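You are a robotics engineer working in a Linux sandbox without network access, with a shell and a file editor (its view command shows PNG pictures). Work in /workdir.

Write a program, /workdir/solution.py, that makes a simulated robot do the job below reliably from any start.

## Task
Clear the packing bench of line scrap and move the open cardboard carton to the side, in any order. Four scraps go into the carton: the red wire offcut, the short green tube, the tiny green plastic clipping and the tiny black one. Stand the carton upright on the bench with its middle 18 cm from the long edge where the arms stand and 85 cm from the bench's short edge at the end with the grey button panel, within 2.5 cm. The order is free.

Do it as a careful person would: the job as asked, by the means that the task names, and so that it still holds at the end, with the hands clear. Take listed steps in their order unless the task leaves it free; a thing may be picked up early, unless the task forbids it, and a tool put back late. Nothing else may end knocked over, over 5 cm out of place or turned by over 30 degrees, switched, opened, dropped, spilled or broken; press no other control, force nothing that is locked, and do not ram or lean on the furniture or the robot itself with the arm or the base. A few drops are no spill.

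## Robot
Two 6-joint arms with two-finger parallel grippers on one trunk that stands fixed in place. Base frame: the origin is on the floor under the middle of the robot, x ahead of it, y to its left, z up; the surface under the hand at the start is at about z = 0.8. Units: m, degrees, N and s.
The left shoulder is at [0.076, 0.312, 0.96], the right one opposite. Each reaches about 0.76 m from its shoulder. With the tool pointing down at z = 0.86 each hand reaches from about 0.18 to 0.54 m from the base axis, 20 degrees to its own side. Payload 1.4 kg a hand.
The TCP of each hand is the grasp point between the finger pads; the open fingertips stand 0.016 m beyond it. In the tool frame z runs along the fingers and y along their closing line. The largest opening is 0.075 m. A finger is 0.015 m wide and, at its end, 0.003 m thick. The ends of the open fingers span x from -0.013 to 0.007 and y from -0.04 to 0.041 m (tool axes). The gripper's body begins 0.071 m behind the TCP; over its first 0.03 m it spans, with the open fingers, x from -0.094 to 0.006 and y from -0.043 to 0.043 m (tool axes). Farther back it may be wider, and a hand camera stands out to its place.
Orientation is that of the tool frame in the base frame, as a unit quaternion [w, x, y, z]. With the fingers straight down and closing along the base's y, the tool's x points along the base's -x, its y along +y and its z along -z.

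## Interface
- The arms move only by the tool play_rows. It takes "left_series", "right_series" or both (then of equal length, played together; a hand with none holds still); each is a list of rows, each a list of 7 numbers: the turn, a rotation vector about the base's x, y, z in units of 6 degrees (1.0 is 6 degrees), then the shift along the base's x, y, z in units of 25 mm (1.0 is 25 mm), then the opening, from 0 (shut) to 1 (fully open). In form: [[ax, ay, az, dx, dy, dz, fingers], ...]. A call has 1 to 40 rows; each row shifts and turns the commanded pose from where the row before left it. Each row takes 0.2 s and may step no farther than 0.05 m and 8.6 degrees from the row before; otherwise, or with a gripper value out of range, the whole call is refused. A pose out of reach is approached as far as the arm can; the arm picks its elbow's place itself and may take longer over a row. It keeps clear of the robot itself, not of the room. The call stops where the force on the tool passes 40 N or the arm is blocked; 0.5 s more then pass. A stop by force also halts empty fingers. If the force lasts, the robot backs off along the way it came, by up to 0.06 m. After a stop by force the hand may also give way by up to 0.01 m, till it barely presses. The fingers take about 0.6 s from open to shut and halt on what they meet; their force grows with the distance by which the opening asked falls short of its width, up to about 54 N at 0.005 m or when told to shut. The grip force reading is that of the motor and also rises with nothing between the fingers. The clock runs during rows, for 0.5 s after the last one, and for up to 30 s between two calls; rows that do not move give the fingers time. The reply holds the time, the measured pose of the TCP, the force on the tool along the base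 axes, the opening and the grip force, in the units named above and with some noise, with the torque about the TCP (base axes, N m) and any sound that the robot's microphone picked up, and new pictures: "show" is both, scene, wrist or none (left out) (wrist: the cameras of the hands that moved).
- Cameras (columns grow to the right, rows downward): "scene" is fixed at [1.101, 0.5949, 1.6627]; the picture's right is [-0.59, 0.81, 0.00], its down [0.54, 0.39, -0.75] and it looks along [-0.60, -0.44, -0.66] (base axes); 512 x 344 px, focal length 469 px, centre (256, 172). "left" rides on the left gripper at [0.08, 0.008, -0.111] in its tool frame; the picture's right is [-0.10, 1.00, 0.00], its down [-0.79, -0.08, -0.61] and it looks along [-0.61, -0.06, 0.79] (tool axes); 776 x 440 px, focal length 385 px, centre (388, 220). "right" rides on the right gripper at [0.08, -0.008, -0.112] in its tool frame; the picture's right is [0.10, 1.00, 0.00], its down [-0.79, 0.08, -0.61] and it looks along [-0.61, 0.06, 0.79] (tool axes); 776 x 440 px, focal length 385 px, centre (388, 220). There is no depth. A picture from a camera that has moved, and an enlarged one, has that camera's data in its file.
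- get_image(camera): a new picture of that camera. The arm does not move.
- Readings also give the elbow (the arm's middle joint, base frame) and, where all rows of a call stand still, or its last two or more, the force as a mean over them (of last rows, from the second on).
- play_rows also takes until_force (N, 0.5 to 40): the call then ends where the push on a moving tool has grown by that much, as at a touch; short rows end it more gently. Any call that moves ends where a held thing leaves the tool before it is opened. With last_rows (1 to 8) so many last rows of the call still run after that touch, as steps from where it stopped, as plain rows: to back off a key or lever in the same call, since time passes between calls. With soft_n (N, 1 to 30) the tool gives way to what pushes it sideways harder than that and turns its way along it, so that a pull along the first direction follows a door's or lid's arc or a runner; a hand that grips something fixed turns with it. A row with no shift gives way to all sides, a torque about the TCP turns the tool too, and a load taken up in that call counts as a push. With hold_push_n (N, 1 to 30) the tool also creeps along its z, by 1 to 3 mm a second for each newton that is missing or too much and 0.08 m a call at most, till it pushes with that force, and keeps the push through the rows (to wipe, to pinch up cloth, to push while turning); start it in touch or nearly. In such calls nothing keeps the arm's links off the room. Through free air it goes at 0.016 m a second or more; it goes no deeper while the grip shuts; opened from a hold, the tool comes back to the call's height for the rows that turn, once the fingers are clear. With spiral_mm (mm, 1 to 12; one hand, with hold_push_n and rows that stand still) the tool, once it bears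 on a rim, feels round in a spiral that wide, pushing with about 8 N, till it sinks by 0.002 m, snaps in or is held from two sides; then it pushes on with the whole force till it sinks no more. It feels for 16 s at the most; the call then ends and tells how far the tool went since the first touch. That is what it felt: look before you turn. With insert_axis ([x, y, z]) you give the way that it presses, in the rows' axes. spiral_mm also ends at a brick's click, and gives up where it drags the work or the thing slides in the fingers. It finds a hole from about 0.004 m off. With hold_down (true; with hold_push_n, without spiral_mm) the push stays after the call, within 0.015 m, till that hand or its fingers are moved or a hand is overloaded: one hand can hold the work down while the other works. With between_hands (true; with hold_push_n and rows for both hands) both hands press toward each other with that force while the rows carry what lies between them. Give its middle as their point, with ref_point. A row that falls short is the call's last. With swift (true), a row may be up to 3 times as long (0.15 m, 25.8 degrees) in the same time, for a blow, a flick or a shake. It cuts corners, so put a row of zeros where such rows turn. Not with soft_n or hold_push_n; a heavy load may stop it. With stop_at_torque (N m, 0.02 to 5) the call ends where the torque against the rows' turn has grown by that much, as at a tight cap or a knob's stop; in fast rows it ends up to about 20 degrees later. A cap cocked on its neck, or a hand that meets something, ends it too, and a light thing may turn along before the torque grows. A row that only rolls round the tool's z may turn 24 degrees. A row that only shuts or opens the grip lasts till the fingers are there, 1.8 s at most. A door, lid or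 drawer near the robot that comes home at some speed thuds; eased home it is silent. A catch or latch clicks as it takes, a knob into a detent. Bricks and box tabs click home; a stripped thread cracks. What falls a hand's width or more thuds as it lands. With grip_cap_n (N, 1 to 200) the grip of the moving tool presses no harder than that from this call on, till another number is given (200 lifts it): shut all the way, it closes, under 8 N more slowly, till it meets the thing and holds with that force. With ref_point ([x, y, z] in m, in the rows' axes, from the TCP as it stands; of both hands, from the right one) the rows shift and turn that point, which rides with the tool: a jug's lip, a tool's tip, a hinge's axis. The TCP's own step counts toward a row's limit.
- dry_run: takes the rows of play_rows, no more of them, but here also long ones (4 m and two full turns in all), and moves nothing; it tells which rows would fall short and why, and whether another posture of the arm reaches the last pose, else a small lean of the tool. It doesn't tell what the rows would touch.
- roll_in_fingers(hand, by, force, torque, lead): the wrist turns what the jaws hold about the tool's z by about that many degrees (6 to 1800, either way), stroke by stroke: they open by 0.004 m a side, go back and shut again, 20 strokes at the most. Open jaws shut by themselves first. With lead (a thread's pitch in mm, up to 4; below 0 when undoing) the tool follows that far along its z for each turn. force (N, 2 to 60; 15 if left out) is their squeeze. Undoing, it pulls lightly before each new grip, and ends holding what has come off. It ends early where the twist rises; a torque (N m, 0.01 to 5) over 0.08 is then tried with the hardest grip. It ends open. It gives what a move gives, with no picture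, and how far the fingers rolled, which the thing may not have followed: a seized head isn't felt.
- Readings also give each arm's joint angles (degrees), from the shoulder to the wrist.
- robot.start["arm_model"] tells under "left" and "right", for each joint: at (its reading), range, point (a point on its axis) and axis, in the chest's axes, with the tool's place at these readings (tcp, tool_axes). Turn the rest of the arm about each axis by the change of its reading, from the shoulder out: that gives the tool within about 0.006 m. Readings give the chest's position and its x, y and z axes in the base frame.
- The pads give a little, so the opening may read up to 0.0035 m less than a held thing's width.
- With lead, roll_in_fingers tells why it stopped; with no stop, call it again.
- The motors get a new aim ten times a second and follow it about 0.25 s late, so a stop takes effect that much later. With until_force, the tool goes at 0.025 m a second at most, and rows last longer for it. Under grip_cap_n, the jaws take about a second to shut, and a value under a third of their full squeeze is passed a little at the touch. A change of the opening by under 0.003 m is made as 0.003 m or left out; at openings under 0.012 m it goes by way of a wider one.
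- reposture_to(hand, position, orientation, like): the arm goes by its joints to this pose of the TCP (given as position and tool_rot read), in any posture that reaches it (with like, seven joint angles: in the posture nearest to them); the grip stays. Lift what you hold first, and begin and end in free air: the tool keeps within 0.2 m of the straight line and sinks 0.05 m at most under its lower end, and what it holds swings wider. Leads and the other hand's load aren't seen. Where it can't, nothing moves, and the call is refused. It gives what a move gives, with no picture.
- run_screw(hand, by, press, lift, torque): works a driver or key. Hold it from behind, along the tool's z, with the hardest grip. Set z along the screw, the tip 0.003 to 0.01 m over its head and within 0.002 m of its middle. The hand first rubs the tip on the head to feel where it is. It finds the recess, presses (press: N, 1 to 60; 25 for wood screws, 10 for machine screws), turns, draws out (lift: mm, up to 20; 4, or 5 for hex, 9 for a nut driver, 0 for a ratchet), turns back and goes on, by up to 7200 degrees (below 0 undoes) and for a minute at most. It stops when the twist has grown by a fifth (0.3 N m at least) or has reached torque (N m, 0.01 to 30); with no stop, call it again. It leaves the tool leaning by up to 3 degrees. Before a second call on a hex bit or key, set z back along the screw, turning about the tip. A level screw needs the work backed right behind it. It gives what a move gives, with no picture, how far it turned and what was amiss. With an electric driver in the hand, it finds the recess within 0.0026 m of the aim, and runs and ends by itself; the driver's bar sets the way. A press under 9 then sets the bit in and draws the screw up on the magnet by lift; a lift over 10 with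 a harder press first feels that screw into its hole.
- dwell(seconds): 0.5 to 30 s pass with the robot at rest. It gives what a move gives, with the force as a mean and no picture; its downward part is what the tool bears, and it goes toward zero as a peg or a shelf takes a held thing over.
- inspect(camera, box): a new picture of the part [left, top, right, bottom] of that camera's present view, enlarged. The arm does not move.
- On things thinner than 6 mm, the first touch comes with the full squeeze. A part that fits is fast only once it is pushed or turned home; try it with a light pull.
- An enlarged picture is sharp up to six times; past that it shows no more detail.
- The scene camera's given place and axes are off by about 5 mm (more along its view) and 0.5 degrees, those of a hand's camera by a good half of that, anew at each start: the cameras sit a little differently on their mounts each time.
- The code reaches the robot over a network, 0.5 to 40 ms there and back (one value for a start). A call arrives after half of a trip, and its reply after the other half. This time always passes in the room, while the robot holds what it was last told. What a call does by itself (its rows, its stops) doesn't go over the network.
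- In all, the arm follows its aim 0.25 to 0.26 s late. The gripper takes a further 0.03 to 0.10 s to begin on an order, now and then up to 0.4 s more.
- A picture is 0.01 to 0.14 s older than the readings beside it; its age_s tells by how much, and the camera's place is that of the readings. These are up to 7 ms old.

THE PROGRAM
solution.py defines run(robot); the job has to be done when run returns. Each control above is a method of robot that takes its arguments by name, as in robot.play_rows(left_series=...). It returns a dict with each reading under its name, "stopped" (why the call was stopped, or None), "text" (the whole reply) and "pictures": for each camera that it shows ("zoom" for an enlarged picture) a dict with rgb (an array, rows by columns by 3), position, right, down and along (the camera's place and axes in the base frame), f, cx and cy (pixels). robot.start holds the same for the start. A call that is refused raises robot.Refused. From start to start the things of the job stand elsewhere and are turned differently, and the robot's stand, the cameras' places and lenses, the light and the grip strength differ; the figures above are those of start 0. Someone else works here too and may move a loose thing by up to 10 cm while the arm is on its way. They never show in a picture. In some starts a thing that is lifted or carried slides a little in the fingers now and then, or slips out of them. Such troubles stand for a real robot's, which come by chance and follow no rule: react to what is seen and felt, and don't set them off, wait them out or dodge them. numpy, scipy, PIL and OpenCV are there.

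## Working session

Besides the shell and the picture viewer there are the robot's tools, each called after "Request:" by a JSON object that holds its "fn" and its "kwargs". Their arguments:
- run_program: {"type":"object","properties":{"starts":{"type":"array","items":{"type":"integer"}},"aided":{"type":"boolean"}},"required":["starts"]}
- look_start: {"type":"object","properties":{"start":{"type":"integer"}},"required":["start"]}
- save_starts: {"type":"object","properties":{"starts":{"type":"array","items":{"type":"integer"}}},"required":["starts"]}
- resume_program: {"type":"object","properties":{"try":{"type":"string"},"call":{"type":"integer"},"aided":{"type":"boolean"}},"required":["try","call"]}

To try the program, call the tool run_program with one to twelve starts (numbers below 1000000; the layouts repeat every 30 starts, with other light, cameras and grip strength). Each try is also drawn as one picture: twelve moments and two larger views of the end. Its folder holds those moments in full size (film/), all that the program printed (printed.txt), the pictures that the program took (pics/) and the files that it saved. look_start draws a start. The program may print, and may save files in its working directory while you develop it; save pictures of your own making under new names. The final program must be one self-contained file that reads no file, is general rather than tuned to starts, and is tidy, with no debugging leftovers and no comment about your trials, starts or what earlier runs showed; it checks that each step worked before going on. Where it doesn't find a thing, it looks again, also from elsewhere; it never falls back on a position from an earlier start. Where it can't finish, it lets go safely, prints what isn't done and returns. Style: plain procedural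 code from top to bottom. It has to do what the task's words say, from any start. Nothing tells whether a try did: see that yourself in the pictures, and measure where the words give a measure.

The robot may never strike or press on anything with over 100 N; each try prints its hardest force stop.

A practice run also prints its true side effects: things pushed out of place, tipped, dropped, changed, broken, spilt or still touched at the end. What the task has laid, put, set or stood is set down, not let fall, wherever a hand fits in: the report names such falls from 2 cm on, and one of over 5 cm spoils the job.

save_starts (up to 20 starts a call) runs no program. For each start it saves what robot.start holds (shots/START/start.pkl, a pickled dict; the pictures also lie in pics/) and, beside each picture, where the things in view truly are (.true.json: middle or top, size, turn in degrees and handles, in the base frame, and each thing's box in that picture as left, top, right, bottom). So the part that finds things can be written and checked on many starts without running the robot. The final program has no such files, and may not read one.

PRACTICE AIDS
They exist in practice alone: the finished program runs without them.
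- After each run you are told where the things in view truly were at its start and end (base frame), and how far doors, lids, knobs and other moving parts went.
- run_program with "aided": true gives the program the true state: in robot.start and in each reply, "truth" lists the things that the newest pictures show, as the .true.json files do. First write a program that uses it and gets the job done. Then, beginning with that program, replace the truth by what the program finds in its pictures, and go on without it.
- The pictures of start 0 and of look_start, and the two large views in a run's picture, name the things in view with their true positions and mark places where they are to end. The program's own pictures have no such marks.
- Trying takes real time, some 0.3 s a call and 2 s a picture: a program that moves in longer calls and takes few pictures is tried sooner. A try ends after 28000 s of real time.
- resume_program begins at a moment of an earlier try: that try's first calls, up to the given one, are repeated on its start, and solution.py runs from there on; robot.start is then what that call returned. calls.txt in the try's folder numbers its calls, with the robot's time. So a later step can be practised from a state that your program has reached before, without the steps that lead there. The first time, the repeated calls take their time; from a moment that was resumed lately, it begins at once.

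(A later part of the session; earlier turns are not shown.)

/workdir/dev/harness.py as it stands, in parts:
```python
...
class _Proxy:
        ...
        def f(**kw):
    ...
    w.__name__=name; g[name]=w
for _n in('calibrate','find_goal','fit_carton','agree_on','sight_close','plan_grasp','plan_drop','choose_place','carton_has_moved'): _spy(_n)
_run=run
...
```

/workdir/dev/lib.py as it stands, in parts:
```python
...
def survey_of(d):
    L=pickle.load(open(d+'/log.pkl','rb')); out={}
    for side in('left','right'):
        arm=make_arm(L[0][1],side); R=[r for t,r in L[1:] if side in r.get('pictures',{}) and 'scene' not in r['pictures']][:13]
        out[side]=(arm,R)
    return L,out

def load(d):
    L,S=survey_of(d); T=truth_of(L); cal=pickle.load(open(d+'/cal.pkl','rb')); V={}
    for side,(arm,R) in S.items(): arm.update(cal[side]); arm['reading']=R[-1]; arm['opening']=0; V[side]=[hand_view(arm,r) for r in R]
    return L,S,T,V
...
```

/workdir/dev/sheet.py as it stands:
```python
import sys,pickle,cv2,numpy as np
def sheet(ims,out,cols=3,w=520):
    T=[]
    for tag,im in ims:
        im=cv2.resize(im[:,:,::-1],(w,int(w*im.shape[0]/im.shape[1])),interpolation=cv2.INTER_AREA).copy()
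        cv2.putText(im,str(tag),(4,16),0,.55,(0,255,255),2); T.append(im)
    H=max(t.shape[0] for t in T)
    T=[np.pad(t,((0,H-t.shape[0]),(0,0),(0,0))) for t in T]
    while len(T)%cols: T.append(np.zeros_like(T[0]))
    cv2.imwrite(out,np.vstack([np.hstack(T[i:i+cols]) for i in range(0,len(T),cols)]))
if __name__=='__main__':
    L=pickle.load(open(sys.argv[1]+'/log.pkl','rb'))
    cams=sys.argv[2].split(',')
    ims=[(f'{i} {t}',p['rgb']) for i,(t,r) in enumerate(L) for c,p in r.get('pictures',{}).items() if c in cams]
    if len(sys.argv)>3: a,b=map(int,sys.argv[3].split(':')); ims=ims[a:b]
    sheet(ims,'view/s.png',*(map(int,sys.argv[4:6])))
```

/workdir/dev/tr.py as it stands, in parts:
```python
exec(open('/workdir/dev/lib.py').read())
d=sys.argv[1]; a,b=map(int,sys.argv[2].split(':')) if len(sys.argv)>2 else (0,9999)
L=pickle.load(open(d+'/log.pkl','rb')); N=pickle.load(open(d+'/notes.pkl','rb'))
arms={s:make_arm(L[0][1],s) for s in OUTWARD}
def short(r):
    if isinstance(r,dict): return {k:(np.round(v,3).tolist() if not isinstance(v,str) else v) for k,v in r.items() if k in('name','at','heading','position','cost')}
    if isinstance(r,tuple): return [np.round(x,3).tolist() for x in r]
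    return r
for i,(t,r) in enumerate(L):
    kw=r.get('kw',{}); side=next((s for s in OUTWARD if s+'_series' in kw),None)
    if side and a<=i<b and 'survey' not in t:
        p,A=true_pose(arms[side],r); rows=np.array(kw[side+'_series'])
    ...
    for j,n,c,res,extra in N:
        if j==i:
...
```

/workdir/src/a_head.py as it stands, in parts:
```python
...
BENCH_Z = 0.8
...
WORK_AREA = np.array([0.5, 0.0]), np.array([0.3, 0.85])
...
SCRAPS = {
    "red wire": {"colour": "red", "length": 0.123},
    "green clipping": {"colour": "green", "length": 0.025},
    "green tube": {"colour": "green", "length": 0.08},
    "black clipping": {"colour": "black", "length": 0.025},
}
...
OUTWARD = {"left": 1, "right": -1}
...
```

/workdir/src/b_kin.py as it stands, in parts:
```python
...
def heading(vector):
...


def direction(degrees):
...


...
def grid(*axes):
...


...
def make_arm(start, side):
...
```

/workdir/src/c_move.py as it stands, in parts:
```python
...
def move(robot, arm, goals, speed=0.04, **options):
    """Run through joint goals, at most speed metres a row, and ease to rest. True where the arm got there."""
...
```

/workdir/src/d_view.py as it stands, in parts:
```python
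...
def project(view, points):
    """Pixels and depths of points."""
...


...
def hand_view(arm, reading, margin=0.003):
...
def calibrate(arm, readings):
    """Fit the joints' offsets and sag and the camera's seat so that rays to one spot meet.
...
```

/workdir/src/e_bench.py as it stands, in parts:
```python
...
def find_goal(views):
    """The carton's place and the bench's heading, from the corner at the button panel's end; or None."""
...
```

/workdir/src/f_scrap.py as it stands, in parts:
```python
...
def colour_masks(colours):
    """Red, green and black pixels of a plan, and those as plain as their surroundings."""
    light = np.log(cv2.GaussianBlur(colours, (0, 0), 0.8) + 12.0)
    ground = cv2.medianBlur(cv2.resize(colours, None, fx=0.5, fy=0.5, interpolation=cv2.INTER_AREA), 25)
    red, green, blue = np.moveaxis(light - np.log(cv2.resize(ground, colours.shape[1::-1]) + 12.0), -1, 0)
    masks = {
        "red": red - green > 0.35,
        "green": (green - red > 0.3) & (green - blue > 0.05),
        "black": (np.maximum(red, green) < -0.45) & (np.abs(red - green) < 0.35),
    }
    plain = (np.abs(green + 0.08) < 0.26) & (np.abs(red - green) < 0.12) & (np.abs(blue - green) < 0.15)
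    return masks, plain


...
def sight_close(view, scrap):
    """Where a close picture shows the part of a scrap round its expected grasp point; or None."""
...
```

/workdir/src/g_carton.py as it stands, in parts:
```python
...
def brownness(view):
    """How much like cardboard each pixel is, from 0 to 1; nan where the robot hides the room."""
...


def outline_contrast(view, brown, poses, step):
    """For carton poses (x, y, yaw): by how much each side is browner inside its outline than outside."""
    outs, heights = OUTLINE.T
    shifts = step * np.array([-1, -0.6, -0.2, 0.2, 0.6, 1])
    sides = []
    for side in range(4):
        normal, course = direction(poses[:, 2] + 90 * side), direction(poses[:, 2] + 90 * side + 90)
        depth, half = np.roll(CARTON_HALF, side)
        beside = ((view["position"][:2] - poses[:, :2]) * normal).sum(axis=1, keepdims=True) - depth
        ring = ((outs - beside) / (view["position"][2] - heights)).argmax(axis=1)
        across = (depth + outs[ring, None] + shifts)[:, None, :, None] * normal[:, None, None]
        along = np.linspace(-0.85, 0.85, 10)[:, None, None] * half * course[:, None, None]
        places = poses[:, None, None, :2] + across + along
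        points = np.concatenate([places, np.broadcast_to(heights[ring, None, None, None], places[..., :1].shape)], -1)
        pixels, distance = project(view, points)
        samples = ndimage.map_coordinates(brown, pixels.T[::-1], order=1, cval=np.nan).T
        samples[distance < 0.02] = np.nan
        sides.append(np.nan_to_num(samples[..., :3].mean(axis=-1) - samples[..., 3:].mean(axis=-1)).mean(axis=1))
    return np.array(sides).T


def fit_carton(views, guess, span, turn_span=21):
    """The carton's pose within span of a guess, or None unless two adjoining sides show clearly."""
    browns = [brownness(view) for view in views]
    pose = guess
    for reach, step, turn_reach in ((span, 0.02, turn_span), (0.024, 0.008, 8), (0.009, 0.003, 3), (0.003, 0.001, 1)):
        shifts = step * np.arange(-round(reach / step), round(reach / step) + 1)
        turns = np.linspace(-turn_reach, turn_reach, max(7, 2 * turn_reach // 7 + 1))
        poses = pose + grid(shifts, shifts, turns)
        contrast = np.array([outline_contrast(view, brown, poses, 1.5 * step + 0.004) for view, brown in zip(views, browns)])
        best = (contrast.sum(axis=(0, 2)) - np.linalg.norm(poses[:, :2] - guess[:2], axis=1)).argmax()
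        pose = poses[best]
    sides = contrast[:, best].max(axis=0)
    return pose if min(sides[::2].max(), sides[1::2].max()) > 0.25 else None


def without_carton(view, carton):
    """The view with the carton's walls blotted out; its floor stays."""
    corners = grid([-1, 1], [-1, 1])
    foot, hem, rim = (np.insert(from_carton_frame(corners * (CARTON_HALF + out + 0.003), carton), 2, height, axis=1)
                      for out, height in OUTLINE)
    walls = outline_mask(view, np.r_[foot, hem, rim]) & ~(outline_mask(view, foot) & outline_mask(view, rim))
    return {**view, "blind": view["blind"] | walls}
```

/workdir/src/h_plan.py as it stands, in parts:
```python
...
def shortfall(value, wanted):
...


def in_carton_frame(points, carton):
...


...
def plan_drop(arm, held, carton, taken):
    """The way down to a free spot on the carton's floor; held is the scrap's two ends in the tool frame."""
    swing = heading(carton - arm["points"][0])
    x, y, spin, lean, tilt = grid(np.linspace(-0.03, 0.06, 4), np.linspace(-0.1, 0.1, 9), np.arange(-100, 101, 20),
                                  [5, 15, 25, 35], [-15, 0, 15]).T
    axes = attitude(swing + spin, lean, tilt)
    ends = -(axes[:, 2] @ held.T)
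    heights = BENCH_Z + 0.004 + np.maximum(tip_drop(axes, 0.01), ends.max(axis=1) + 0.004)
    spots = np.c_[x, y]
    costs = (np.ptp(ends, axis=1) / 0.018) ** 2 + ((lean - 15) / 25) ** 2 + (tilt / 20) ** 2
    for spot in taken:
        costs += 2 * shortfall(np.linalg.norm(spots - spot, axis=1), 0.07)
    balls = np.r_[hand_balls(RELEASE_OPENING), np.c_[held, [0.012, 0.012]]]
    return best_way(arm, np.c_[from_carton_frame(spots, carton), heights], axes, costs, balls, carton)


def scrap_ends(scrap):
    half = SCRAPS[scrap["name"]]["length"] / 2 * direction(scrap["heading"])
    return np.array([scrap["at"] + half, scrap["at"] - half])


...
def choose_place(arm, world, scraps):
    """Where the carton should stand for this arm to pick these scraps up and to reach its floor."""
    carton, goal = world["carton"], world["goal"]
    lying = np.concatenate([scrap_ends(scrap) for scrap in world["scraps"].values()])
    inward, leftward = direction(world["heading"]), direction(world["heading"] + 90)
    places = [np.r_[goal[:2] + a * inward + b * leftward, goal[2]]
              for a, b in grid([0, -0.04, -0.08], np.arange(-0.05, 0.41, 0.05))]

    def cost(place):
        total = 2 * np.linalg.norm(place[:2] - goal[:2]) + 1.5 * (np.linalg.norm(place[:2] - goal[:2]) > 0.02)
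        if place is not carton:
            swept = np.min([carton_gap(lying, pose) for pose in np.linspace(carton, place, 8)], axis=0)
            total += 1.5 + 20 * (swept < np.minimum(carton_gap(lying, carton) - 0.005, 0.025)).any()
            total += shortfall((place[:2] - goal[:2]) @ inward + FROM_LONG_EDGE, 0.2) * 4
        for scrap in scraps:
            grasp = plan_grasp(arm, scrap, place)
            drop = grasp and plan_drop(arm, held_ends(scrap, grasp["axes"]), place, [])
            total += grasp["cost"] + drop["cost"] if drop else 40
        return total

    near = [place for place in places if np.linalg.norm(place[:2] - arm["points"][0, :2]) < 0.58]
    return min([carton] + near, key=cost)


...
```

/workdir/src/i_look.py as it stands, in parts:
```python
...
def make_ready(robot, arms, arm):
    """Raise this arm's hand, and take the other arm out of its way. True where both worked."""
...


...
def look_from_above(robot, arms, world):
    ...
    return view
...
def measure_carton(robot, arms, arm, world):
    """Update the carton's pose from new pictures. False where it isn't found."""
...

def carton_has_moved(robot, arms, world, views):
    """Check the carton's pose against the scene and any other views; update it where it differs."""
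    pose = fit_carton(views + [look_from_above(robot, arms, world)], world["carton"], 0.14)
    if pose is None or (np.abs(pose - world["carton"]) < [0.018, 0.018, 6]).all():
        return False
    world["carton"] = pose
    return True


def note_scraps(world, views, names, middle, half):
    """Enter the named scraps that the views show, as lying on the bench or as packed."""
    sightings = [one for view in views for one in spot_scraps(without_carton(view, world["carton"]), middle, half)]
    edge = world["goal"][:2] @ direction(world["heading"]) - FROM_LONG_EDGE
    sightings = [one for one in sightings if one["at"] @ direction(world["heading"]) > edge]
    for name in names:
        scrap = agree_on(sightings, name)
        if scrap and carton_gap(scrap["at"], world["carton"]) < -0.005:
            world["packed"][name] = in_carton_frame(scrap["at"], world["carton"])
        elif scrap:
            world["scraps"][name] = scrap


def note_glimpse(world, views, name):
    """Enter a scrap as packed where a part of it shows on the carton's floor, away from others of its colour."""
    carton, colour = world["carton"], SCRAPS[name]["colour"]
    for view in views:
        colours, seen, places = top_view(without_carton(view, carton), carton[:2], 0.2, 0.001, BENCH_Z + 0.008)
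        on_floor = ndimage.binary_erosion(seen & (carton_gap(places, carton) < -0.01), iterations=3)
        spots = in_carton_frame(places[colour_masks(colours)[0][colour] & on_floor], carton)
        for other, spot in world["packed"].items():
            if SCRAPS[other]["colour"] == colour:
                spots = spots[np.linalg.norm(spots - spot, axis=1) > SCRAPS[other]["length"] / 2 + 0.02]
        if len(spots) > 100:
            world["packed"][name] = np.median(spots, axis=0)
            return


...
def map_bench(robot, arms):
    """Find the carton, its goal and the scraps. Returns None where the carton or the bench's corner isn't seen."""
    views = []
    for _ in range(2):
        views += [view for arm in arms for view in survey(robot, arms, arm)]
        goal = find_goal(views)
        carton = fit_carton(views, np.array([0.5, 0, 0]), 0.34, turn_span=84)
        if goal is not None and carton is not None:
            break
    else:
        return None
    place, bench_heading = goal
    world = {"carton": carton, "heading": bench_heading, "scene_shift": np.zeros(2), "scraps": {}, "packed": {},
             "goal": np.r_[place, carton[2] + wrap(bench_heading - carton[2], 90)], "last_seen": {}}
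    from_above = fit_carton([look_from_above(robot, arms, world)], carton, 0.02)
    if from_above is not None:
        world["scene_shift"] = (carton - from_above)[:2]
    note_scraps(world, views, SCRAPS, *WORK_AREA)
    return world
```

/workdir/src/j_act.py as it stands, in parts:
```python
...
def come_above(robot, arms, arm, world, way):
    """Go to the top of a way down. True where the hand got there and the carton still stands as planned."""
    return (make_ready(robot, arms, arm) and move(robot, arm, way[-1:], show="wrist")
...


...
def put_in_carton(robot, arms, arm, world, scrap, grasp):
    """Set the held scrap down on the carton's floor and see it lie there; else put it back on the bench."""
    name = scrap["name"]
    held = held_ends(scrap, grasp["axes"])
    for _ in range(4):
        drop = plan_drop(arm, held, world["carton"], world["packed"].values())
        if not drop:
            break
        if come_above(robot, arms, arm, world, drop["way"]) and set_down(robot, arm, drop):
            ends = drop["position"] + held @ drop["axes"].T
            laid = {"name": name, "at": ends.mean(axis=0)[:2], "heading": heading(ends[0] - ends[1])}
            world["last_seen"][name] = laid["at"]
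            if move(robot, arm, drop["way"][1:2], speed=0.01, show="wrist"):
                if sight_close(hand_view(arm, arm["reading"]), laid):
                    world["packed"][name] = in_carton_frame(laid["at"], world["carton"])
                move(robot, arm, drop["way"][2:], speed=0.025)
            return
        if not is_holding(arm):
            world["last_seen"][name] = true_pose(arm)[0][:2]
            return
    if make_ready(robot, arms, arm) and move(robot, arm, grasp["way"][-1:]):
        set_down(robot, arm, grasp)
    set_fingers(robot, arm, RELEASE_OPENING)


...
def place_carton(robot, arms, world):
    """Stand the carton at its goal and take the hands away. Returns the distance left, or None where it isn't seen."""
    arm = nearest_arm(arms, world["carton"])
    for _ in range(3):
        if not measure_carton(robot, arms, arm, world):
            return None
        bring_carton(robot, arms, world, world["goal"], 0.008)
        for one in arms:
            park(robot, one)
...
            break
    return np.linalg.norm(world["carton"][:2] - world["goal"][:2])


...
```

```bash
cd /workdir; ls -la runs/011_start2 runs/011_start27 | head -30; cat runs/011_start2/printed.txt; tail -4 runs/011_start2/calls.txt; sed -n 26,33p runs/011_start27/calls.txt; free -m; dmesg 2>/dev/null | tail -5
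```

```text
runs/011_start2:
total 1348
drwxr-xr-x  4 agent agent    4096 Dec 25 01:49 .
drwxr-xr-x 43 agent agent    4096 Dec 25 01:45 ..
-rw-r--r--  1 agent agent     568 Jan  1  1970 calls.txt
drwxr-xr-x  2 agent agent    4096 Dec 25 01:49 film
-rw-r--r--  1 agent agent 1301988 Jan  1  1970 film.png
drwxr-xr-x  2 agent agent    4096 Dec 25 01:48 pics
-rw-r--r--  1 agent agent       0 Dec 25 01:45 printed.txt
-rw-r--r--  1 agent agent   54984 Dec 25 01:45 solution.py

runs/011_start27:
total 69808
drwxr-xr-x  4 agent agent     4096 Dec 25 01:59 .
drwxr-xr-x 43 agent agent     4096 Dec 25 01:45 ..
-rw-r--r--  1 agent agent     3798 Jan  1  1970 calls.txt
drwxr-xr-x  2 agent agent     4096 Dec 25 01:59 film
-rw-r--r--  1 agent agent  1453479 Jan  1  1970 film.png
-rw-r--r--  1 agent agent 69924217 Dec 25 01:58 log.pkl
-rw-r--r--  1 agent agent    15114 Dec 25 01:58 notes.pkl
drwxr-xr-x  2 agent agent     4096 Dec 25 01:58 pics
-rw-r--r--  1 agent agent      236 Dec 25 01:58 printed.txt
-rw-r--r--  1 agent agent    54984 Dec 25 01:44 solution.py
26 71.5 s play_rows
27 74.7 s play_rows
28 77.5 s play_rows
29 79.8 s play_rows
26 70.9 s play_rows
27 74.0 s play_rows
28 76.8 s play_rows
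29 79.1 s play_rows
30 107.8 s get_image
31 118.3 s play_rows
32 118.3 s get_image
33 122.0 s play_rows
               total        used        free      shared  buff/cache   available
Mem:            3984         363        3016          13         834        3621
Swap:              0           0           0
```

```bash
cd /workdir && cat > dev/t25.py <<'E'
exec(open('dev/lib.py').read())
import time,resource,tracemalloc
def rss(): return resource.getrusage(resource.RUSAGE_SELF).ru_maxrss//1024
print('import',rss())
L,S=survey_of(sys.argv[1]); del L; print('loaded',rss()); views=[]
tracemalloc.start()
def stage(n,f):
    tracemalloc.reset_peak(); t=time.process_time(); r=f(); print(n,'cpu %.1f'%(time.process_time()-t),'peak np',tracemalloc.get_traced_memory()[1]>>20,'rss',rss()); return r
for s,(arm,R) in S.items():
    arm['reading']=R[-1]; stage('calibrate',lambda:calibrate(arm,R)); views+=[hand_view(arm,r) for r in R]
g,h=stage('goal',lambda:find_goal(views))
c=stage('carton',lambda:fit_carton(views,np.array([.5,0,0]),.34,84)); print(c)
w={'carton':c,'heading':h,'goal':np.r_[g,h],'scraps':{},'packed':{}}
stage('scraps',lambda:note_scraps(w,views,SCRAPS,*WORK_AREA))
arms=[S[s][0] for s in S]
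stage('choose',lambda:choose_place(arms[0],w,list(w['scraps'].values())[:2]))
stage('fit2',lambda:fit_carton(views[:3],c,.14))
E
python3 dev/t25.py runs/010_start2; python3 -c "
import cv2;print(cv2.getNumThreads())"; env | grep -i thread
```

```text
import 82
loaded 229
calibrate cpu 5.0 peak np 8 rss 229
calibrate cpu 5.1 peak np 13 rss 229
goal cpu 0.7 peak np 67 rss 229
carton cpu 21.8 peak np 323 rss 500
[0.549 0.039 0.   ]
scraps cpu 3.6 peak np 107 rss 500
choose cpu 3.0 peak np 24 rss 500
fit2 cpu 0.2 peak np 26 rss 500
2
```

```bash
cd /workdir && python3 - <<'E'
s=open('src/g_carton.py').read()
a=s.index('def fit_carton'); b=s.index('def without_carton')
s=s[:a]+'''def fit_carton(views, guess, span, turn_span=21):
    """The carton's pose within span of a guess, or None unless two adjoining sides show clearly."""
    browns = [brownness(view) for view in views]

    def contrast(poses, step):
        return np.array([outline_contrast(view, brown, poses, 1.5 * step + 0.004) for view, brown in zip(views, browns)])

    pose = guess
    for reach, step, turn_reach in ((span, 0.02, turn_span), (0.024, 0.008, 8), (0.009, 0.003, 3), (0.003, 0.001, 1)):
        shifts = [step * np.arange(-count, count + 1) for count in np.round(np.broadcast_to(reach, 2) / step)]
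        poses = pose + grid(*shifts, np.linspace(-turn_reach, turn_reach, max(7, 2 * turn_reach // 7 + 1)))
        batches = np.array_split(poses, len(poses) // 1000 + 1)
        scores = np.concatenate([contrast(batch, step).sum(axis=(0, 2)) for batch in batches])
        pose = poses[(scores - np.linalg.norm(poses[:, :2] - guess[:2], axis=1)).argmax()]
    sides = contrast(pose[None], step).max(axis=(0, 1))
    return pose if min(sides[::2].max(), sides[1::2].max()) > 0.25 else None


'''+s[b:]
open('src/g_carton.py','w').write(s)
s=open('src/i_look.py').read()
s=s.replace('np.array([0.5, 0, 0]), 0.34, turn_span=84)','np.array([0.53, 0, 0]), (0.2, 0.36), turn_span=84)')
open('src/i_look.py','w').write(s)
E
sed -i 's/np.array(\[.5,0,0\]),.34,84/np.array([.53,0,0]),(.2,.36),84/' dev/t25.py dev/t13.py; python3 dev/t25.py runs/010_start2
cat > dev/chk.py <<'E'
# compact verdict + timeline of unusual events for aided runs
exec(open('/workdir/dev/lib.py').read())
from collections import Counter
for d in sorted(sum((glob.glob(p) for p in sys.argv[1:]),[])):
    try: L=pickle.load(open(d+'/log.pkl','rb')); N=pickle.load(open(d+'/notes.pkl','rb'))
    except Exception as e: print(d,'no log'); continue
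    ev=[]
    for j,n,c,r,e in N:
        if n=='carton_has_moved' and r: ev.append(f'{j}:moved')
        if n=='sight_close' and not r: ev.append(f'{j}:nosight-{c[:4]}')
        if n=='agree_on' and (not r or j>32): ev.append(f'{j}:agree-{bool(r)}')
        if n=='fit_carton' and r is None: ev.append(f'{j}:nofit-{c[:5]}')
        if n in('plan_grasp','plan_drop') and (not r or r['cost']>3.5): ev.append(f"{j}:{n[5:]}-{r and round(r['cost'],1)}")
    slides=sum(t.endswith('slide_carton/set_fingers') for t,r in L)//2
    grips=[round(r[[k for k in r['kw'] if k.endswith('series')][0][:-6]+'gripper_width']*1e3,1) for t,r in L if t.endswith('pick_up/set_fingers')]
    F=max(np.linalg.norm(r[s+'_contact_force']) for t,r in L if 'left_position' in r for s in OUTWARD)
    cal=[r for j,n,c,r,e in N if n=='calibrate']
    print(d[5:],'cal',cal,'slides',slides,'grips',grips,'F %.0f'%F,' '.join(ev))
E
python3 dev/chk.py 'runs/011*'
```

```text
import 82
loaded 228
calibrate cpu 5.1 peak np 8 rss 228
calibrate cpu 5.2 peak np 13 rss 228
goal cpu 0.7 peak np 67 rss 228
carton cpu 11.2 peak np 52 rss 228
[0.549 0.039 0.   ]
scraps cpu 4.0 peak np 107 rss 250
choose cpu 3.4 peak np 24 rss 250
fit2 cpu 0.2 peak np 20 rss 250
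runs/011_start2 no log
011_start27 cal [214, 726] slides 2 grips [6.7, 9.0, 6.7, 6.7, 9.0] F 13 108:agree-True
011_start31 cal [359, 577] slides 2 grips [6.7, 8.9, 0.0, 6.7, 8.9] F 11 115:agree-True
011_start33 cal [576, 694] slides 2 grips [6.7, 8.9, 6.5, 8.9] F 11 92:nosight-put_ 98:agree-True
011_start35 cal [293, 624] slides 2 grips [6.4, 9.0, 6.4, 9.0] F 11 
011_start36 cal [301, 678] slides 2 grips [6.6, 9.0, 6.6, 8.9] F 12 58:nosight-pick 63:agree-True 87:nosight-put_ 92:agree-True
011_start38 cal [271, 438] slides 2 grips [6.7, 9.0, 6.5, 9.0] F 15 
011_start40 cal [290, 652] slides 1 grips [6.6, 9.0, 6.6, 9.0] F 14 81:nosight-put_ 86:agree-True
011_start41 cal [253, 670] slides 2 grips [6.5, 8.9, 6.5, 8.9] F 13 
011_start43 cal [264, 500] slides 2 grips [6.5, 0.0, 8.8, 6.5, 8.8] F 12 87:agree-True 113:nosight-put_ 119:agree-True
011_start44 cal [356, 962] slides 2 grips [6.5, 8.8, 6.5, 8.8] F 13 60:nosight-pick 65:agree-True 115:nofit-carto 141:nofit-carto 158:nofit-carto
011_start45 cal [316, 492] slides 2 grips [6.7, 0.0, 8.9, 6.5, 8.9] F 9 73:agree-True 99:nosight-put_ 104:agree-True
```

```bash
cd /workdir && cat > dev/ev.py <<'E'
# true places of scraps around a call
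import pickle,sys,numpy as np
L=pickle.load(open(sys.argv[1]+'/log.pkl','rb')); a,b=map(int,sys.argv[2].split(':')); last=None
for i in range(a,b):
    cur=[(x['name'][:5],x['centre'],x['yaw'],x['tilt']) for x in L[i][1].get('truth',[]) if x['name'].startswith(tuple(sys.argv[3].split(',')))]
    if cur and cur!=last: print(i,L[i][0][-22:],str(cur).replace("'",'')); last=cur
E
t(){ python3 dev/tr.py runs/011_start$1 $2 | sed 's/  */ /g' | cut -c1-150; python3 dev/ev.py runs/011_start$1 $2 $3; }
t 31 96:112 green; t 43 69:84 plas; t 45 56:70 plas
```

```text
96 _job/pack_scrap/put_in_carton/move l 13 [ 430. 69.8 1052.6] dz 203.1 F [2.9, -2.7, 0.7] w 25.9 0.1 
 > choose_place [0.457 0.004 0. ]
 > plan_grasp {'position': [0.431, -0.546, 0.817], 'cost': 0.012}
97 ove/make_ready/<genexpr>/park/move l 18 [ 211.7 427.3 1060.4] dz -1.0 F [1.8, -0.6, 1.7] w 25.9 0.1 
98 pack_scrap/pick_up/come_above/move r 10 [ 414.6 -536.7 1061.3] dz 4.7 F [-4.9, 3.5, -4.0] w 42.2 0.0 
 > fit_carton [ 0.457 0.004 -0.333]
 > carton_has_moved False
100 do_job/pack_scrap/pick_up/move r 13 [ 431.9 -549. 863.7] dz -204.9 F [-0.9, -0.4, 1.9] w 42.2 0.0 
 > sight_close {'at': [0.432, -0.548], 'heading': 101.235}
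101 pack_scrap/pick_up/touch_down/move r 9 [ 430.6 -546.9 827.3] dz -32.6 F [-3.0, 2.0, -0.4] w 42.2 0.0 
102 _job/pack_scrap/pick_up/touch_down r 1 [ 431.3 -547.2 826.6] dz -3.0 F [-2.1, 1.4, 1.8] w 42.2 0.0 
103 _job/pack_scrap/pick_up/touch_down r 1 [ 431.7 -547.2 823.8] dz -3.0 F [0.4, 0.1, 2.2] w 42.2 0.0 
104 _job/pack_scrap/pick_up/touch_down r 1 [ 431.6 -547. 821. ] dz -3.0 F [0.5, -1.2, 1.4] w 42.2 0.2 
105 _job/pack_scrap/pick_up/touch_down r 1 [ 431.1 -546.6 818.5] dz -3.0 F [0.4, 0.1, 2.0] w 42.2 0.1 
106 _job/pack_scrap/pick_up/touch_down r 1 [ 430.7 -546.3 815.3] dz -3.0 F [0.0, -0.9, 0.5] w 42.2 0.1 
107 _job/pack_scrap/pick_up/touch_down r 1 [ 430.8 -546. 814.8] dz -3.0 F [0.3, -1.2, 3.5] w 42.2 0.6 
108 job/pack_scrap/pick_up/set_fingers r 4 [ 428.7 -547.3 814.8] dz 0.0 F [2.1, -1.2, 4.0] w 0.0 38.5 
109 do_job/pack_scrap/pick_up/let_go r 1 [ 428.7 -547.1 815.1] dz 5.0 F [-2.0, 0.1, 2.8] w 0.0 38.7 
110 k_scrap/pick_up/let_go/set_fingers r 4 [ 429. -547.2 815.3] dz 0.0 F [1.6, -2.1, 2.6] w 25.9 0.6 
111 ictures/make_ready/lift_clear/move r 15 [ 414.9 -537.9 1053.1] dz 250.5 F [4.2, -2.8, 2.3] w 25.9 0.0 
96 rap/put_in_carton/move [(green, [0.433, -0.55, 0.804], 102.0, 0)]
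101 ick_up/touch_down/move [(green, [0.459, -0.46, 0.804], 102.0, 50)]
69 _job/pack_scrap/put_in_carton/move l 13 [ 402.7 -59. 1048.6] dz 200.7 F [1.1, -0.9, -1.4] w 25.4 0.0 
 > choose_place [ 0.42 -0.053 -0.667]
 > plan_grasp {'position': [0.539, 0.211, 0.818], 'cost': 0.364}
70 pack_scrap/pick_up/come_above/move l 18 [ 515.9 213.5 1058.2] dz -2.0 F [-3.6, 0.4, -3.0] w 41.6 0.0 
 > fit_carton [ 0.417 -0.053 -1.333]
 > carton_has_moved False
72 do_job/pack_scrap/pick_up/move l 13 [539.5 211.1 862.8] dz -205.8 F [-0.6, -0.2, 1.7] w 41.6 0.1 
 > sight_close {'at': [0.544, 0.207], 'heading': -147.283}
73 pack_scrap/pick_up/touch_down/move l 8 [543.4 209.1 832. ] dz -32.3 F [0.2, 0.0, 1.5] w 41.6 0.0 
74 _job/pack_scrap/pick_up/touch_down l 1 [542.5 208. 828.6] dz -3.0 F [0.7, 0.7, 2.2] w 41.6 0.1 
75 _job/pack_scrap/pick_up/touch_down l 1 [541. 208.3 824.1] dz -3.0 F [-8.8, 3.5, 0.4] w 41.6 0.1 
76 _job/pack_scrap/pick_up/touch_down l 1 [541. 208.2 820.8] dz -3.0 F [-5.0, 0.9, 0.7] w 41.6 0.0 
77 _job/pack_scrap/pick_up/touch_down l 1 [542.1 207. 817.4] dz -3.0 F [-3.0, 1.8, 0.9] w 41.6 0.0 
78 _job/pack_scrap/pick_up/touch_down l 1 [542.6 206.8 816.1] dz -3.0 F [-2.8, 1.0, 0.8] w 41.6 0.3 
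79 _job/pack_scrap/pick_up/touch_down l 1 [542.7 206.8 815.8] dz -3.0 F [0.0, 0.3, 3.5] w 41.6 0.2 
80 job/pack_scrap/pick_up/set_fingers l 4 [541.7 206.7 814.4] dz 0.0 F [-6.9, 1.0, 0.6] w 0.0 0.0 
81 do_job/pack_scrap/pick_up/let_go l 1 [542.9 206.4 816.6] dz 5.0 F [-9.1, 1.8, 0.2] w 0.0 0.1 
82 k_scrap/pick_up/let_go/set_fingers l 4 [543. 206.3 816.6] dz 0.0 F [-2.5, 2.1, 1.0] w 26.0 0.1 
83 ictures/make_ready/lift_clear/move l 15 [ 520. 210.6 1056.9] dz 251.1 F [1.4, -0.2, 1.0] w 26.0 0.1 
69 rap/put_in_carton/move [(plast, [0.544, 0.209, 0.803], 33.0, 0), (plast, [0.387, -0.436, 0.803], 178.0, 0)]
73 ick_up/touch_down/move [(plast, [0.528, 0.3, 0.803], 65.0, 0), (plast, [0.387, -0.436, 0.803], 178.0, 0)]
56 pack_scrap/pick_up/come_above/move l 11 [ 494.2 387.4 1062.4] dz -0.1 F [-5.8, -1.5, -3.2] w 41.5 0.0 
 > fit_carton [0.506 0.107 0. ]
 > carton_has_moved False
58 do_job/pack_scrap/pick_up/move l 13 [517. 392.6 862.1] dz -202.7 F [0.8, 0.2, 1.4] w 41.5 0.0 
 > sight_close {'at': [0.521, 0.394], 'heading': 49.687}
59 pack_scrap/pick_up/touch_down/move l 8 [520.2 393.8 832.6] dz -32.3 F [-1.3, -0.4, 0.9] w 41.5 0.1 
60 _job/pack_scrap/pick_up/touch_down l 1 [520.8 394.2 829.7] dz -3.0 F [-0.1, -0.1, 1.0] w 41.5 0.0 
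61 _job/pack_scrap/pick_up/touch_down l 1 [520.1 393. 826.3] dz -3.0 F [0.5, 1.0, 3.1] w 41.5 0.0 
62 _job/pack_scrap/pick_up/touch_down l 1 [519.7 394.2 823. ] dz -3.0 F [-0.7, 0.6, 1.9] w 41.5 0.3 
63 _job/pack_scrap/pick_up/touch_down l 1 [520.3 393.9 820.8] dz -3.0 F [-2.1, -0.6, 1.3] w 41.5 0.0 
64 _job/pack_scrap/pick_up/touch_down l 1 [519.7 394.2 817.1] dz -3.0 F [-2.5, -0.7, 1.2] w 41.5 0.1 
65 _job/pack_scrap/pick_up/touch_down l 1 [520. 393.9 816.4] dz -3.0 F [2.4, 0.2, 3.6] w 41.5 0.1 
66 job/pack_scrap/pick_up/set_fingers l 4 [519.4 395.2 814.1] dz 0.0 F [0.9, -0.5, 4.1] w 0.0 1.2 
67 do_job/pack_scrap/pick_up/let_go l 1 [519. 395.3 814.6] dz 5.0 F [-3.4, -1.2, -0.1] w 0.0 1.5 
68 k_scrap/pick_up/let_go/set_fingers l 4 [521.7 394.3 815.9] dz 0.0 F [-2.8, 0.4, 0.3] w 25.9 0.0 
69 ictures/make_ready/lift_clear/move l 15 [ 499.5 388.8 1051.9] dz 248.0 F [0.7, -0.5, -1.1] w 25.9 0.1 
56 ick_up/come_above/move [(plast, [0.418, -0.41, 0.803], -96.0, 0)]
58 ack_scrap/pick_up/move [(plast, [0.522, 0.393, 0.803], -130.0, 0), (plast, [0.418, -0.41, 0.803], -96.0, 0)]
59 ick_up/touch_down/move [(plast, [0.53, 0.462, 0.803], -139.0, 0), (plast, [0.418, -0.41, 0.803], -96.0, 0)]
```

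```bash
cd /workdir && python3 dev/ev.py runs/011_start36 55:60 plas; python3 dev/ev.py runs/011_start44 57:62 plas; python3 - <<'E'
exec(open('/workdir/dev/lib.py').read())
ims=[]
for s,idx in((36,[58,87]),(44,[60,114,115]),(33,[92]),(40,[81]),(43,[113]),(45,[99])):
    L=pickle.load(open(f'runs/011_start{s}/log.pkl','rb'))
    ims+=[(f'{s}:{i} {L[i][0][-20:]}',p['rgb']) for i in idx for c,p in L[i][1].get('pictures',{}).items()]
sheet(ims,'view/s.png',3,600)
E
```

```text
55 rap/put_in_carton/move [(plast, [0.437, -0.444, 0.803], -29.0, 0)]
58 ack_scrap/pick_up/move [(plast, [0.589, 0.447, 0.803], 142.0, 0), (plast, [0.437, -0.444, 0.803], -29.0, 0)]
59 _ready/lift_clear/move [(plast, [0.59, 0.44, 0.803], 141.0, 0), (plast, [0.437, -0.444, 0.803], -29.0, 0)]
57 rap/put_in_carton/move [(plast, [0.528, -0.544, 0.803], -9.0, 0)]
60 ack_scrap/pick_up/move [(plast, [0.425, 0.488, 0.803], -178.0, 0), (plast, [0.528, -0.544, 0.803], -9.0, 0)]
```

View /workdir/view/s.png

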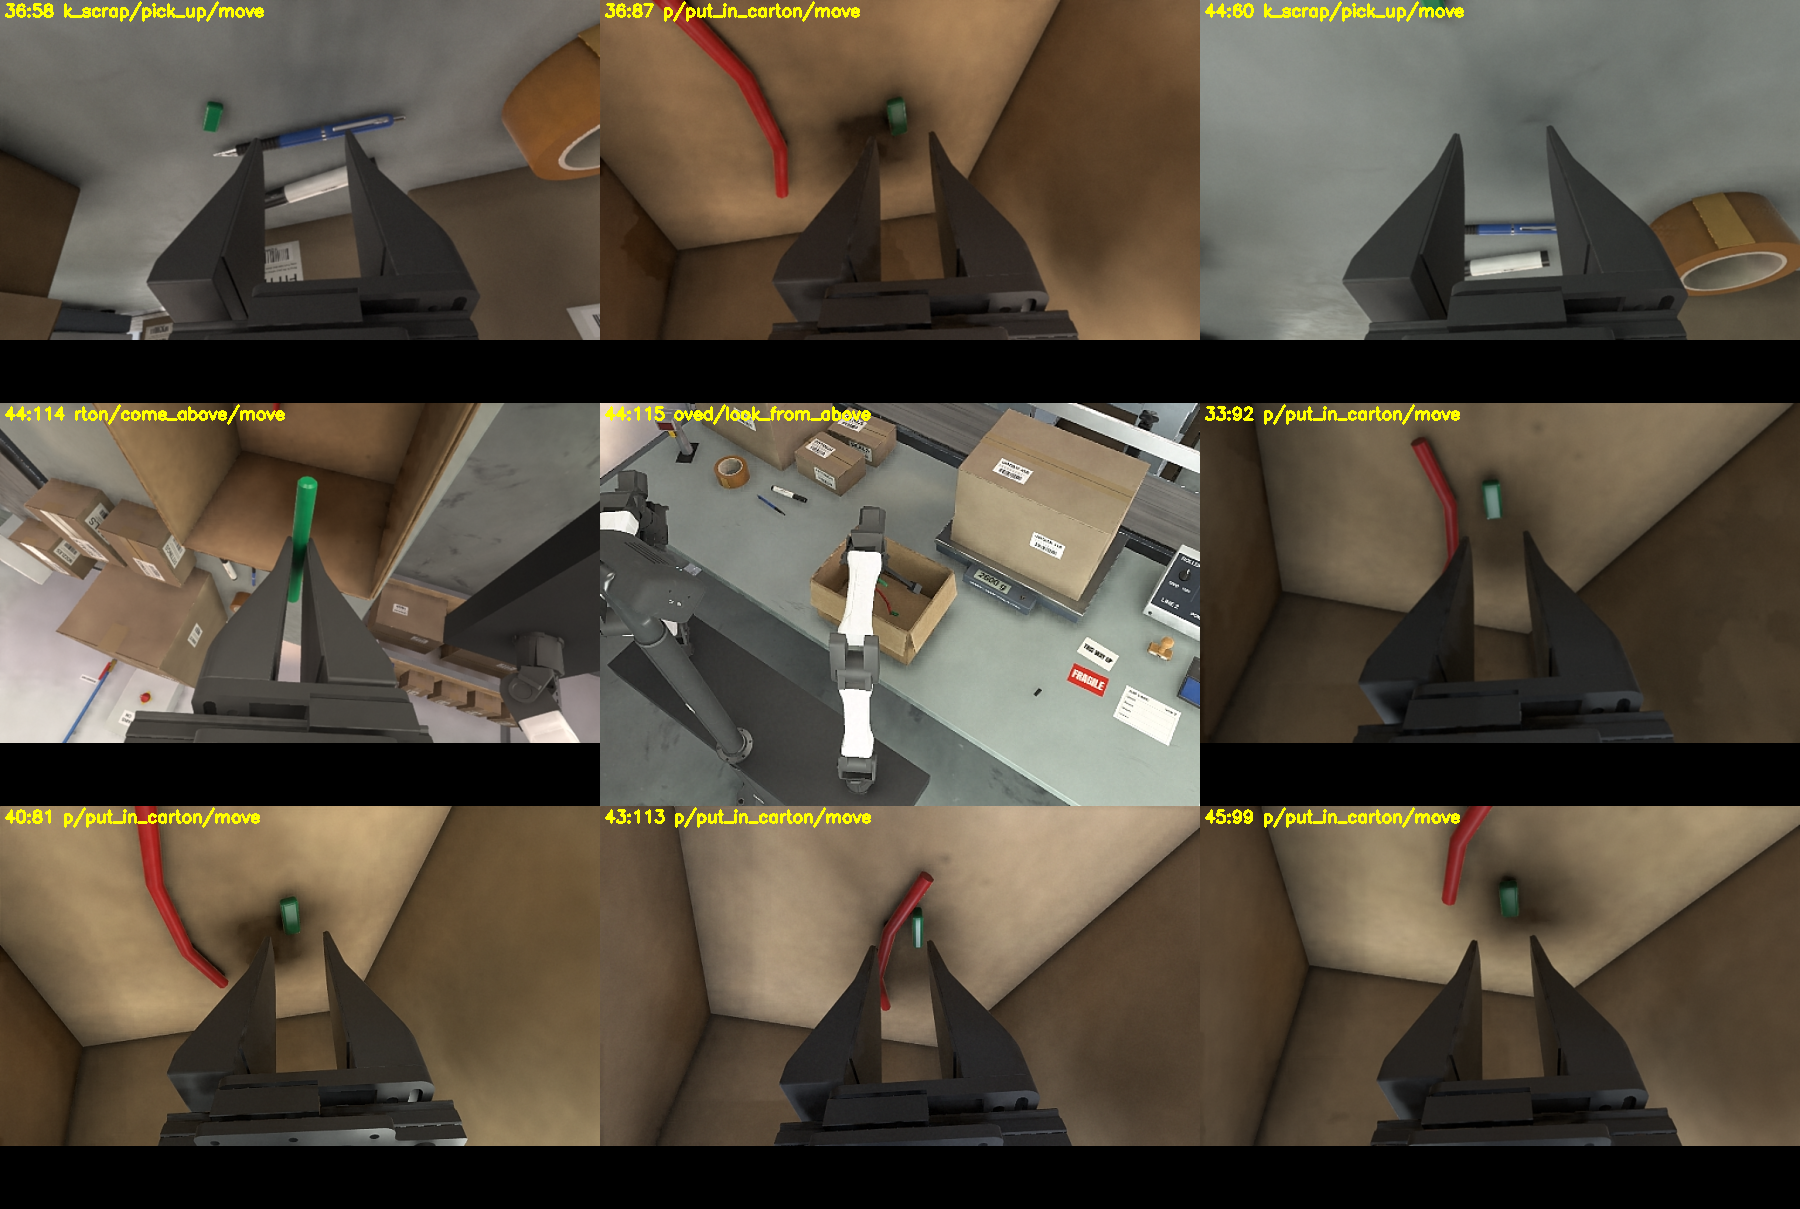

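```bash
cd /workdir && python3 - <<'E'
def sub(f,a,b):
    s=open(f).read(); assert s.count(a)==1,(f,a,s.count(a)); open(f,'w').write(s.replace(a,b))
sub('src/f_scrap.py','(green - red > 0.3) & (green - blue > 0.05),','(green - red > 0.3) & ((green - blue > 0.05) | (light[..., 1] - light[..., 2] > 0.1)),')
sub('src/g_carton.py','''def outline_contrast(''','''def shows_cardboard(view, place):
    """Whether the surface round a place at the bench's height is cardboard."""
    pixels, _ = project(view, np.r_[place, BENCH_Z] + grid(*[np.linspace(-0.03, 0.03, 13)] * 2, [0]))
    samples = ndimage.map_coordinates(brownness(view), pixels.T[::-1], order=0, cval=np.nan)
    return (samples > 0.7).sum() > (samples <= 0.7).sum()


def outline_contrast(''')
s=open('src/i_look.py').read()
a=s.index('def carton_has_moved'); b=s.index('def note_scraps')
s=s[:a]+'''def same_pose(one, other):
    return (np.abs(one - other) < [0.015, 0.015, 5]).all()


'''+s[b:]
s=s.replace('''world["packed"][name] = in_carton_frame(scrap["at"], world["carton"])''','''world["packed"][name] = in_carton_frame(scrap_line(scrap), world["carton"])''')
s=s.replace('''        for other, spot in world["packed"].items():
            if SCRAPS[other]["colour"] == colour:
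                spots = spots[np.linalg.norm(spots - spot, axis=1) > SCRAPS[other]["length"] / 2 + 0.02]
        if len(spots) > 100:
            world["packed"][name] = np.median(spots, axis=0)
''','''        for other, line in world["packed"].items():
            if SCRAPS[other]["colour"] == colour:
                spots = spots[KDTree(line).query(spots)[0] > 0.03]
        if len(spots) > 100:
            world["packed"][name] = spots
''')
open('src/i_look.py','w').write(s)
sub('src/h_plan.py','''def scrap_ends(scrap):
    half = SCRAPS[scrap["name"]]["length"] / 2 * direction(scrap["heading"])
    return np.array([scrap["at"] + half, scrap["at"] - half])
''','''def scrap_line(scrap):
    """Points along a scrap from end to end."""
    half = SCRAPS[scrap["name"]]["length"] / 2 * direction(scrap["heading"])
    return np.linspace(scrap["at"] - half, scrap["at"] + half, 7)
''')
sub('src/h_plan.py','scrap_ends(scrap) for','scrap_line(scrap) for')
sub('src/h_plan.py','''    for spot in taken:
        costs += 2 * shortfall(np.linalg.norm(spots - spot, axis=1), 0.07)
''','''    for line in taken:
        costs += 3 * shortfall(KDTree(line).query(spots)[0], 0.055)
''')
sub('src/j_act.py','''    return (make_ready(robot, arms, arm) and move(robot, arm, way[-1:], show="wrist")
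            and not carton_has_moved(robot, arms, world, [hand_view(arm, arm["reading"])]))
''','''    planned, opening = world["carton"], arm["opening"]
    if not (make_ready(robot, arms, arm) and move(robot, arm, way[-1:], show="wrist")):
        return False
    pose = fit_carton([hand_view(arm, arm["reading"]), look_from_above(robot, arms, world)], planned, 0.14)
    if pose is not None and same_pose(pose, planned):
        return True
    measure_carton(robot, arms, arm, world)
    arm["opening"] = opening
    return same_pose(world["carton"], planned) and move(robot, arm, way[-1:])
''')
sub('src/j_act.py','''                if sight_close(hand_view(arm, arm["reading"]), laid):
                    world["packed"][name] = in_carton_frame(laid["at"], world["carton"])
''','''                view = hand_view(arm, arm["reading"])
                if sight_close(view, laid) and shows_cardboard(view, laid["at"]):
                    world["packed"][name] = in_carton_frame(scrap_line(laid), world["carton"])
''')
sub('src/j_act.py','''        if not carton_has_moved(robot, arms, world, []):
            break
''','''        pose = fit_carton([look_from_above(robot, arms, world)], world["carton"], 0.14)
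        if pose is None or same_pose(pose, world["carton"]):
            break
''')
sub('dev/harness.py',",'carton_has_moved')",",'same_pose','shows_cardboard')")
sub('dev/chk.py',"if n=='carton_has_moved' and r: ev.append(f'{j}:moved')","if n in('same_pose','shows_cardboard') and not r: ev.append(f'{j}:not-{n[:7]}')")
E
cat > dev/t26.py <<'E'
# replay the check after each drop, and the cardboard test at each pick (must be False)
exec(open('/workdir/dev/lib.py').read())
for d in sorted(sum((glob.glob(p) for p in sys.argv[1:]),[])):
    try: L=pickle.load(open(d+'/log.pkl','rb')); N=pickle.load(open(d+'/notes.pkl','rb'))
    except Exception: continue
    arms={s:make_arm(L[0][1],s) for s in OUTWARD}; out=[]; k=0
    for j,n,c,res,extra in N:
        if extra: arms[extra['side']].update(extra)
        if n=='plan_drop' and res: drop=res
        if n=='sight_close':
            side=list(L[j][1]['pictures'])[0]; v=hand_view(arms[side],L[j][1])
            if c=='pick_up':
                if res: out.append('b%d'%shows_cardboard(v,res['at'])); last=res
            else:
                at=(drop['position']+drop['axes'][:,2]*.012)[:2]; name=list(SCRAPS)[min(k,3)]; k+=1
                out.append('c%d%d'%(shows_cardboard(v,at),bool(sight_close(v,{'name':name,'at':at,'heading':heading(drop['axes'][:,0])}))))
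    print(d[5:],' '.join(out))
E
python3 dev/t26.py 'runs/011*' 'runs/010_start[019]*'
```

```text
010_start0 b0 c11 b0 b0 c11 b0 c11 b0 c11
010_start12 b0 c11 b0 c11 b0 c11 b0 c11
010_start19 b0 c11 b0 c11 b0 c11 b0 c11
010_start9 b0 c11 b0 c11 b0 c11 b0 c11
011_start27 b0 c11 b0 c11 b0 b0 c11 b0 c11
011_start31 b0 c11 b0 c11 b0 b0 c11 b0 c11
011_start33 b0 c11 b0 c11 b0 c11 b0 c11
011_start35 b0 c11 b0 c11 b0 c11 b0 c11
011_start36 b0 c11 b0 c11 b0 c11 b0 c11
011_start38 b0 c11 b0 c11 b0 c11 b0 c11
011_start40 b0 c11 b0 c11 b0 c11 b0 c11
011_start41 b0 c11 b0 c11 b0 c11 b0 c11
011_start43 b0 c11 b0 b0 c10 b0 c11 b0 c11
011_start44 b0 c11 b0 c11 b0 c11 b0 c11
011_start45 b0 c11 b0 b0 c11 b0 c11 b0 c11
```

```bash
cd /workdir && cat src/*.py dev/harness.py > solution.py && python3 -c "import ast;ast.parse(open('solution.py').read())"
```

```text
(no output)
```

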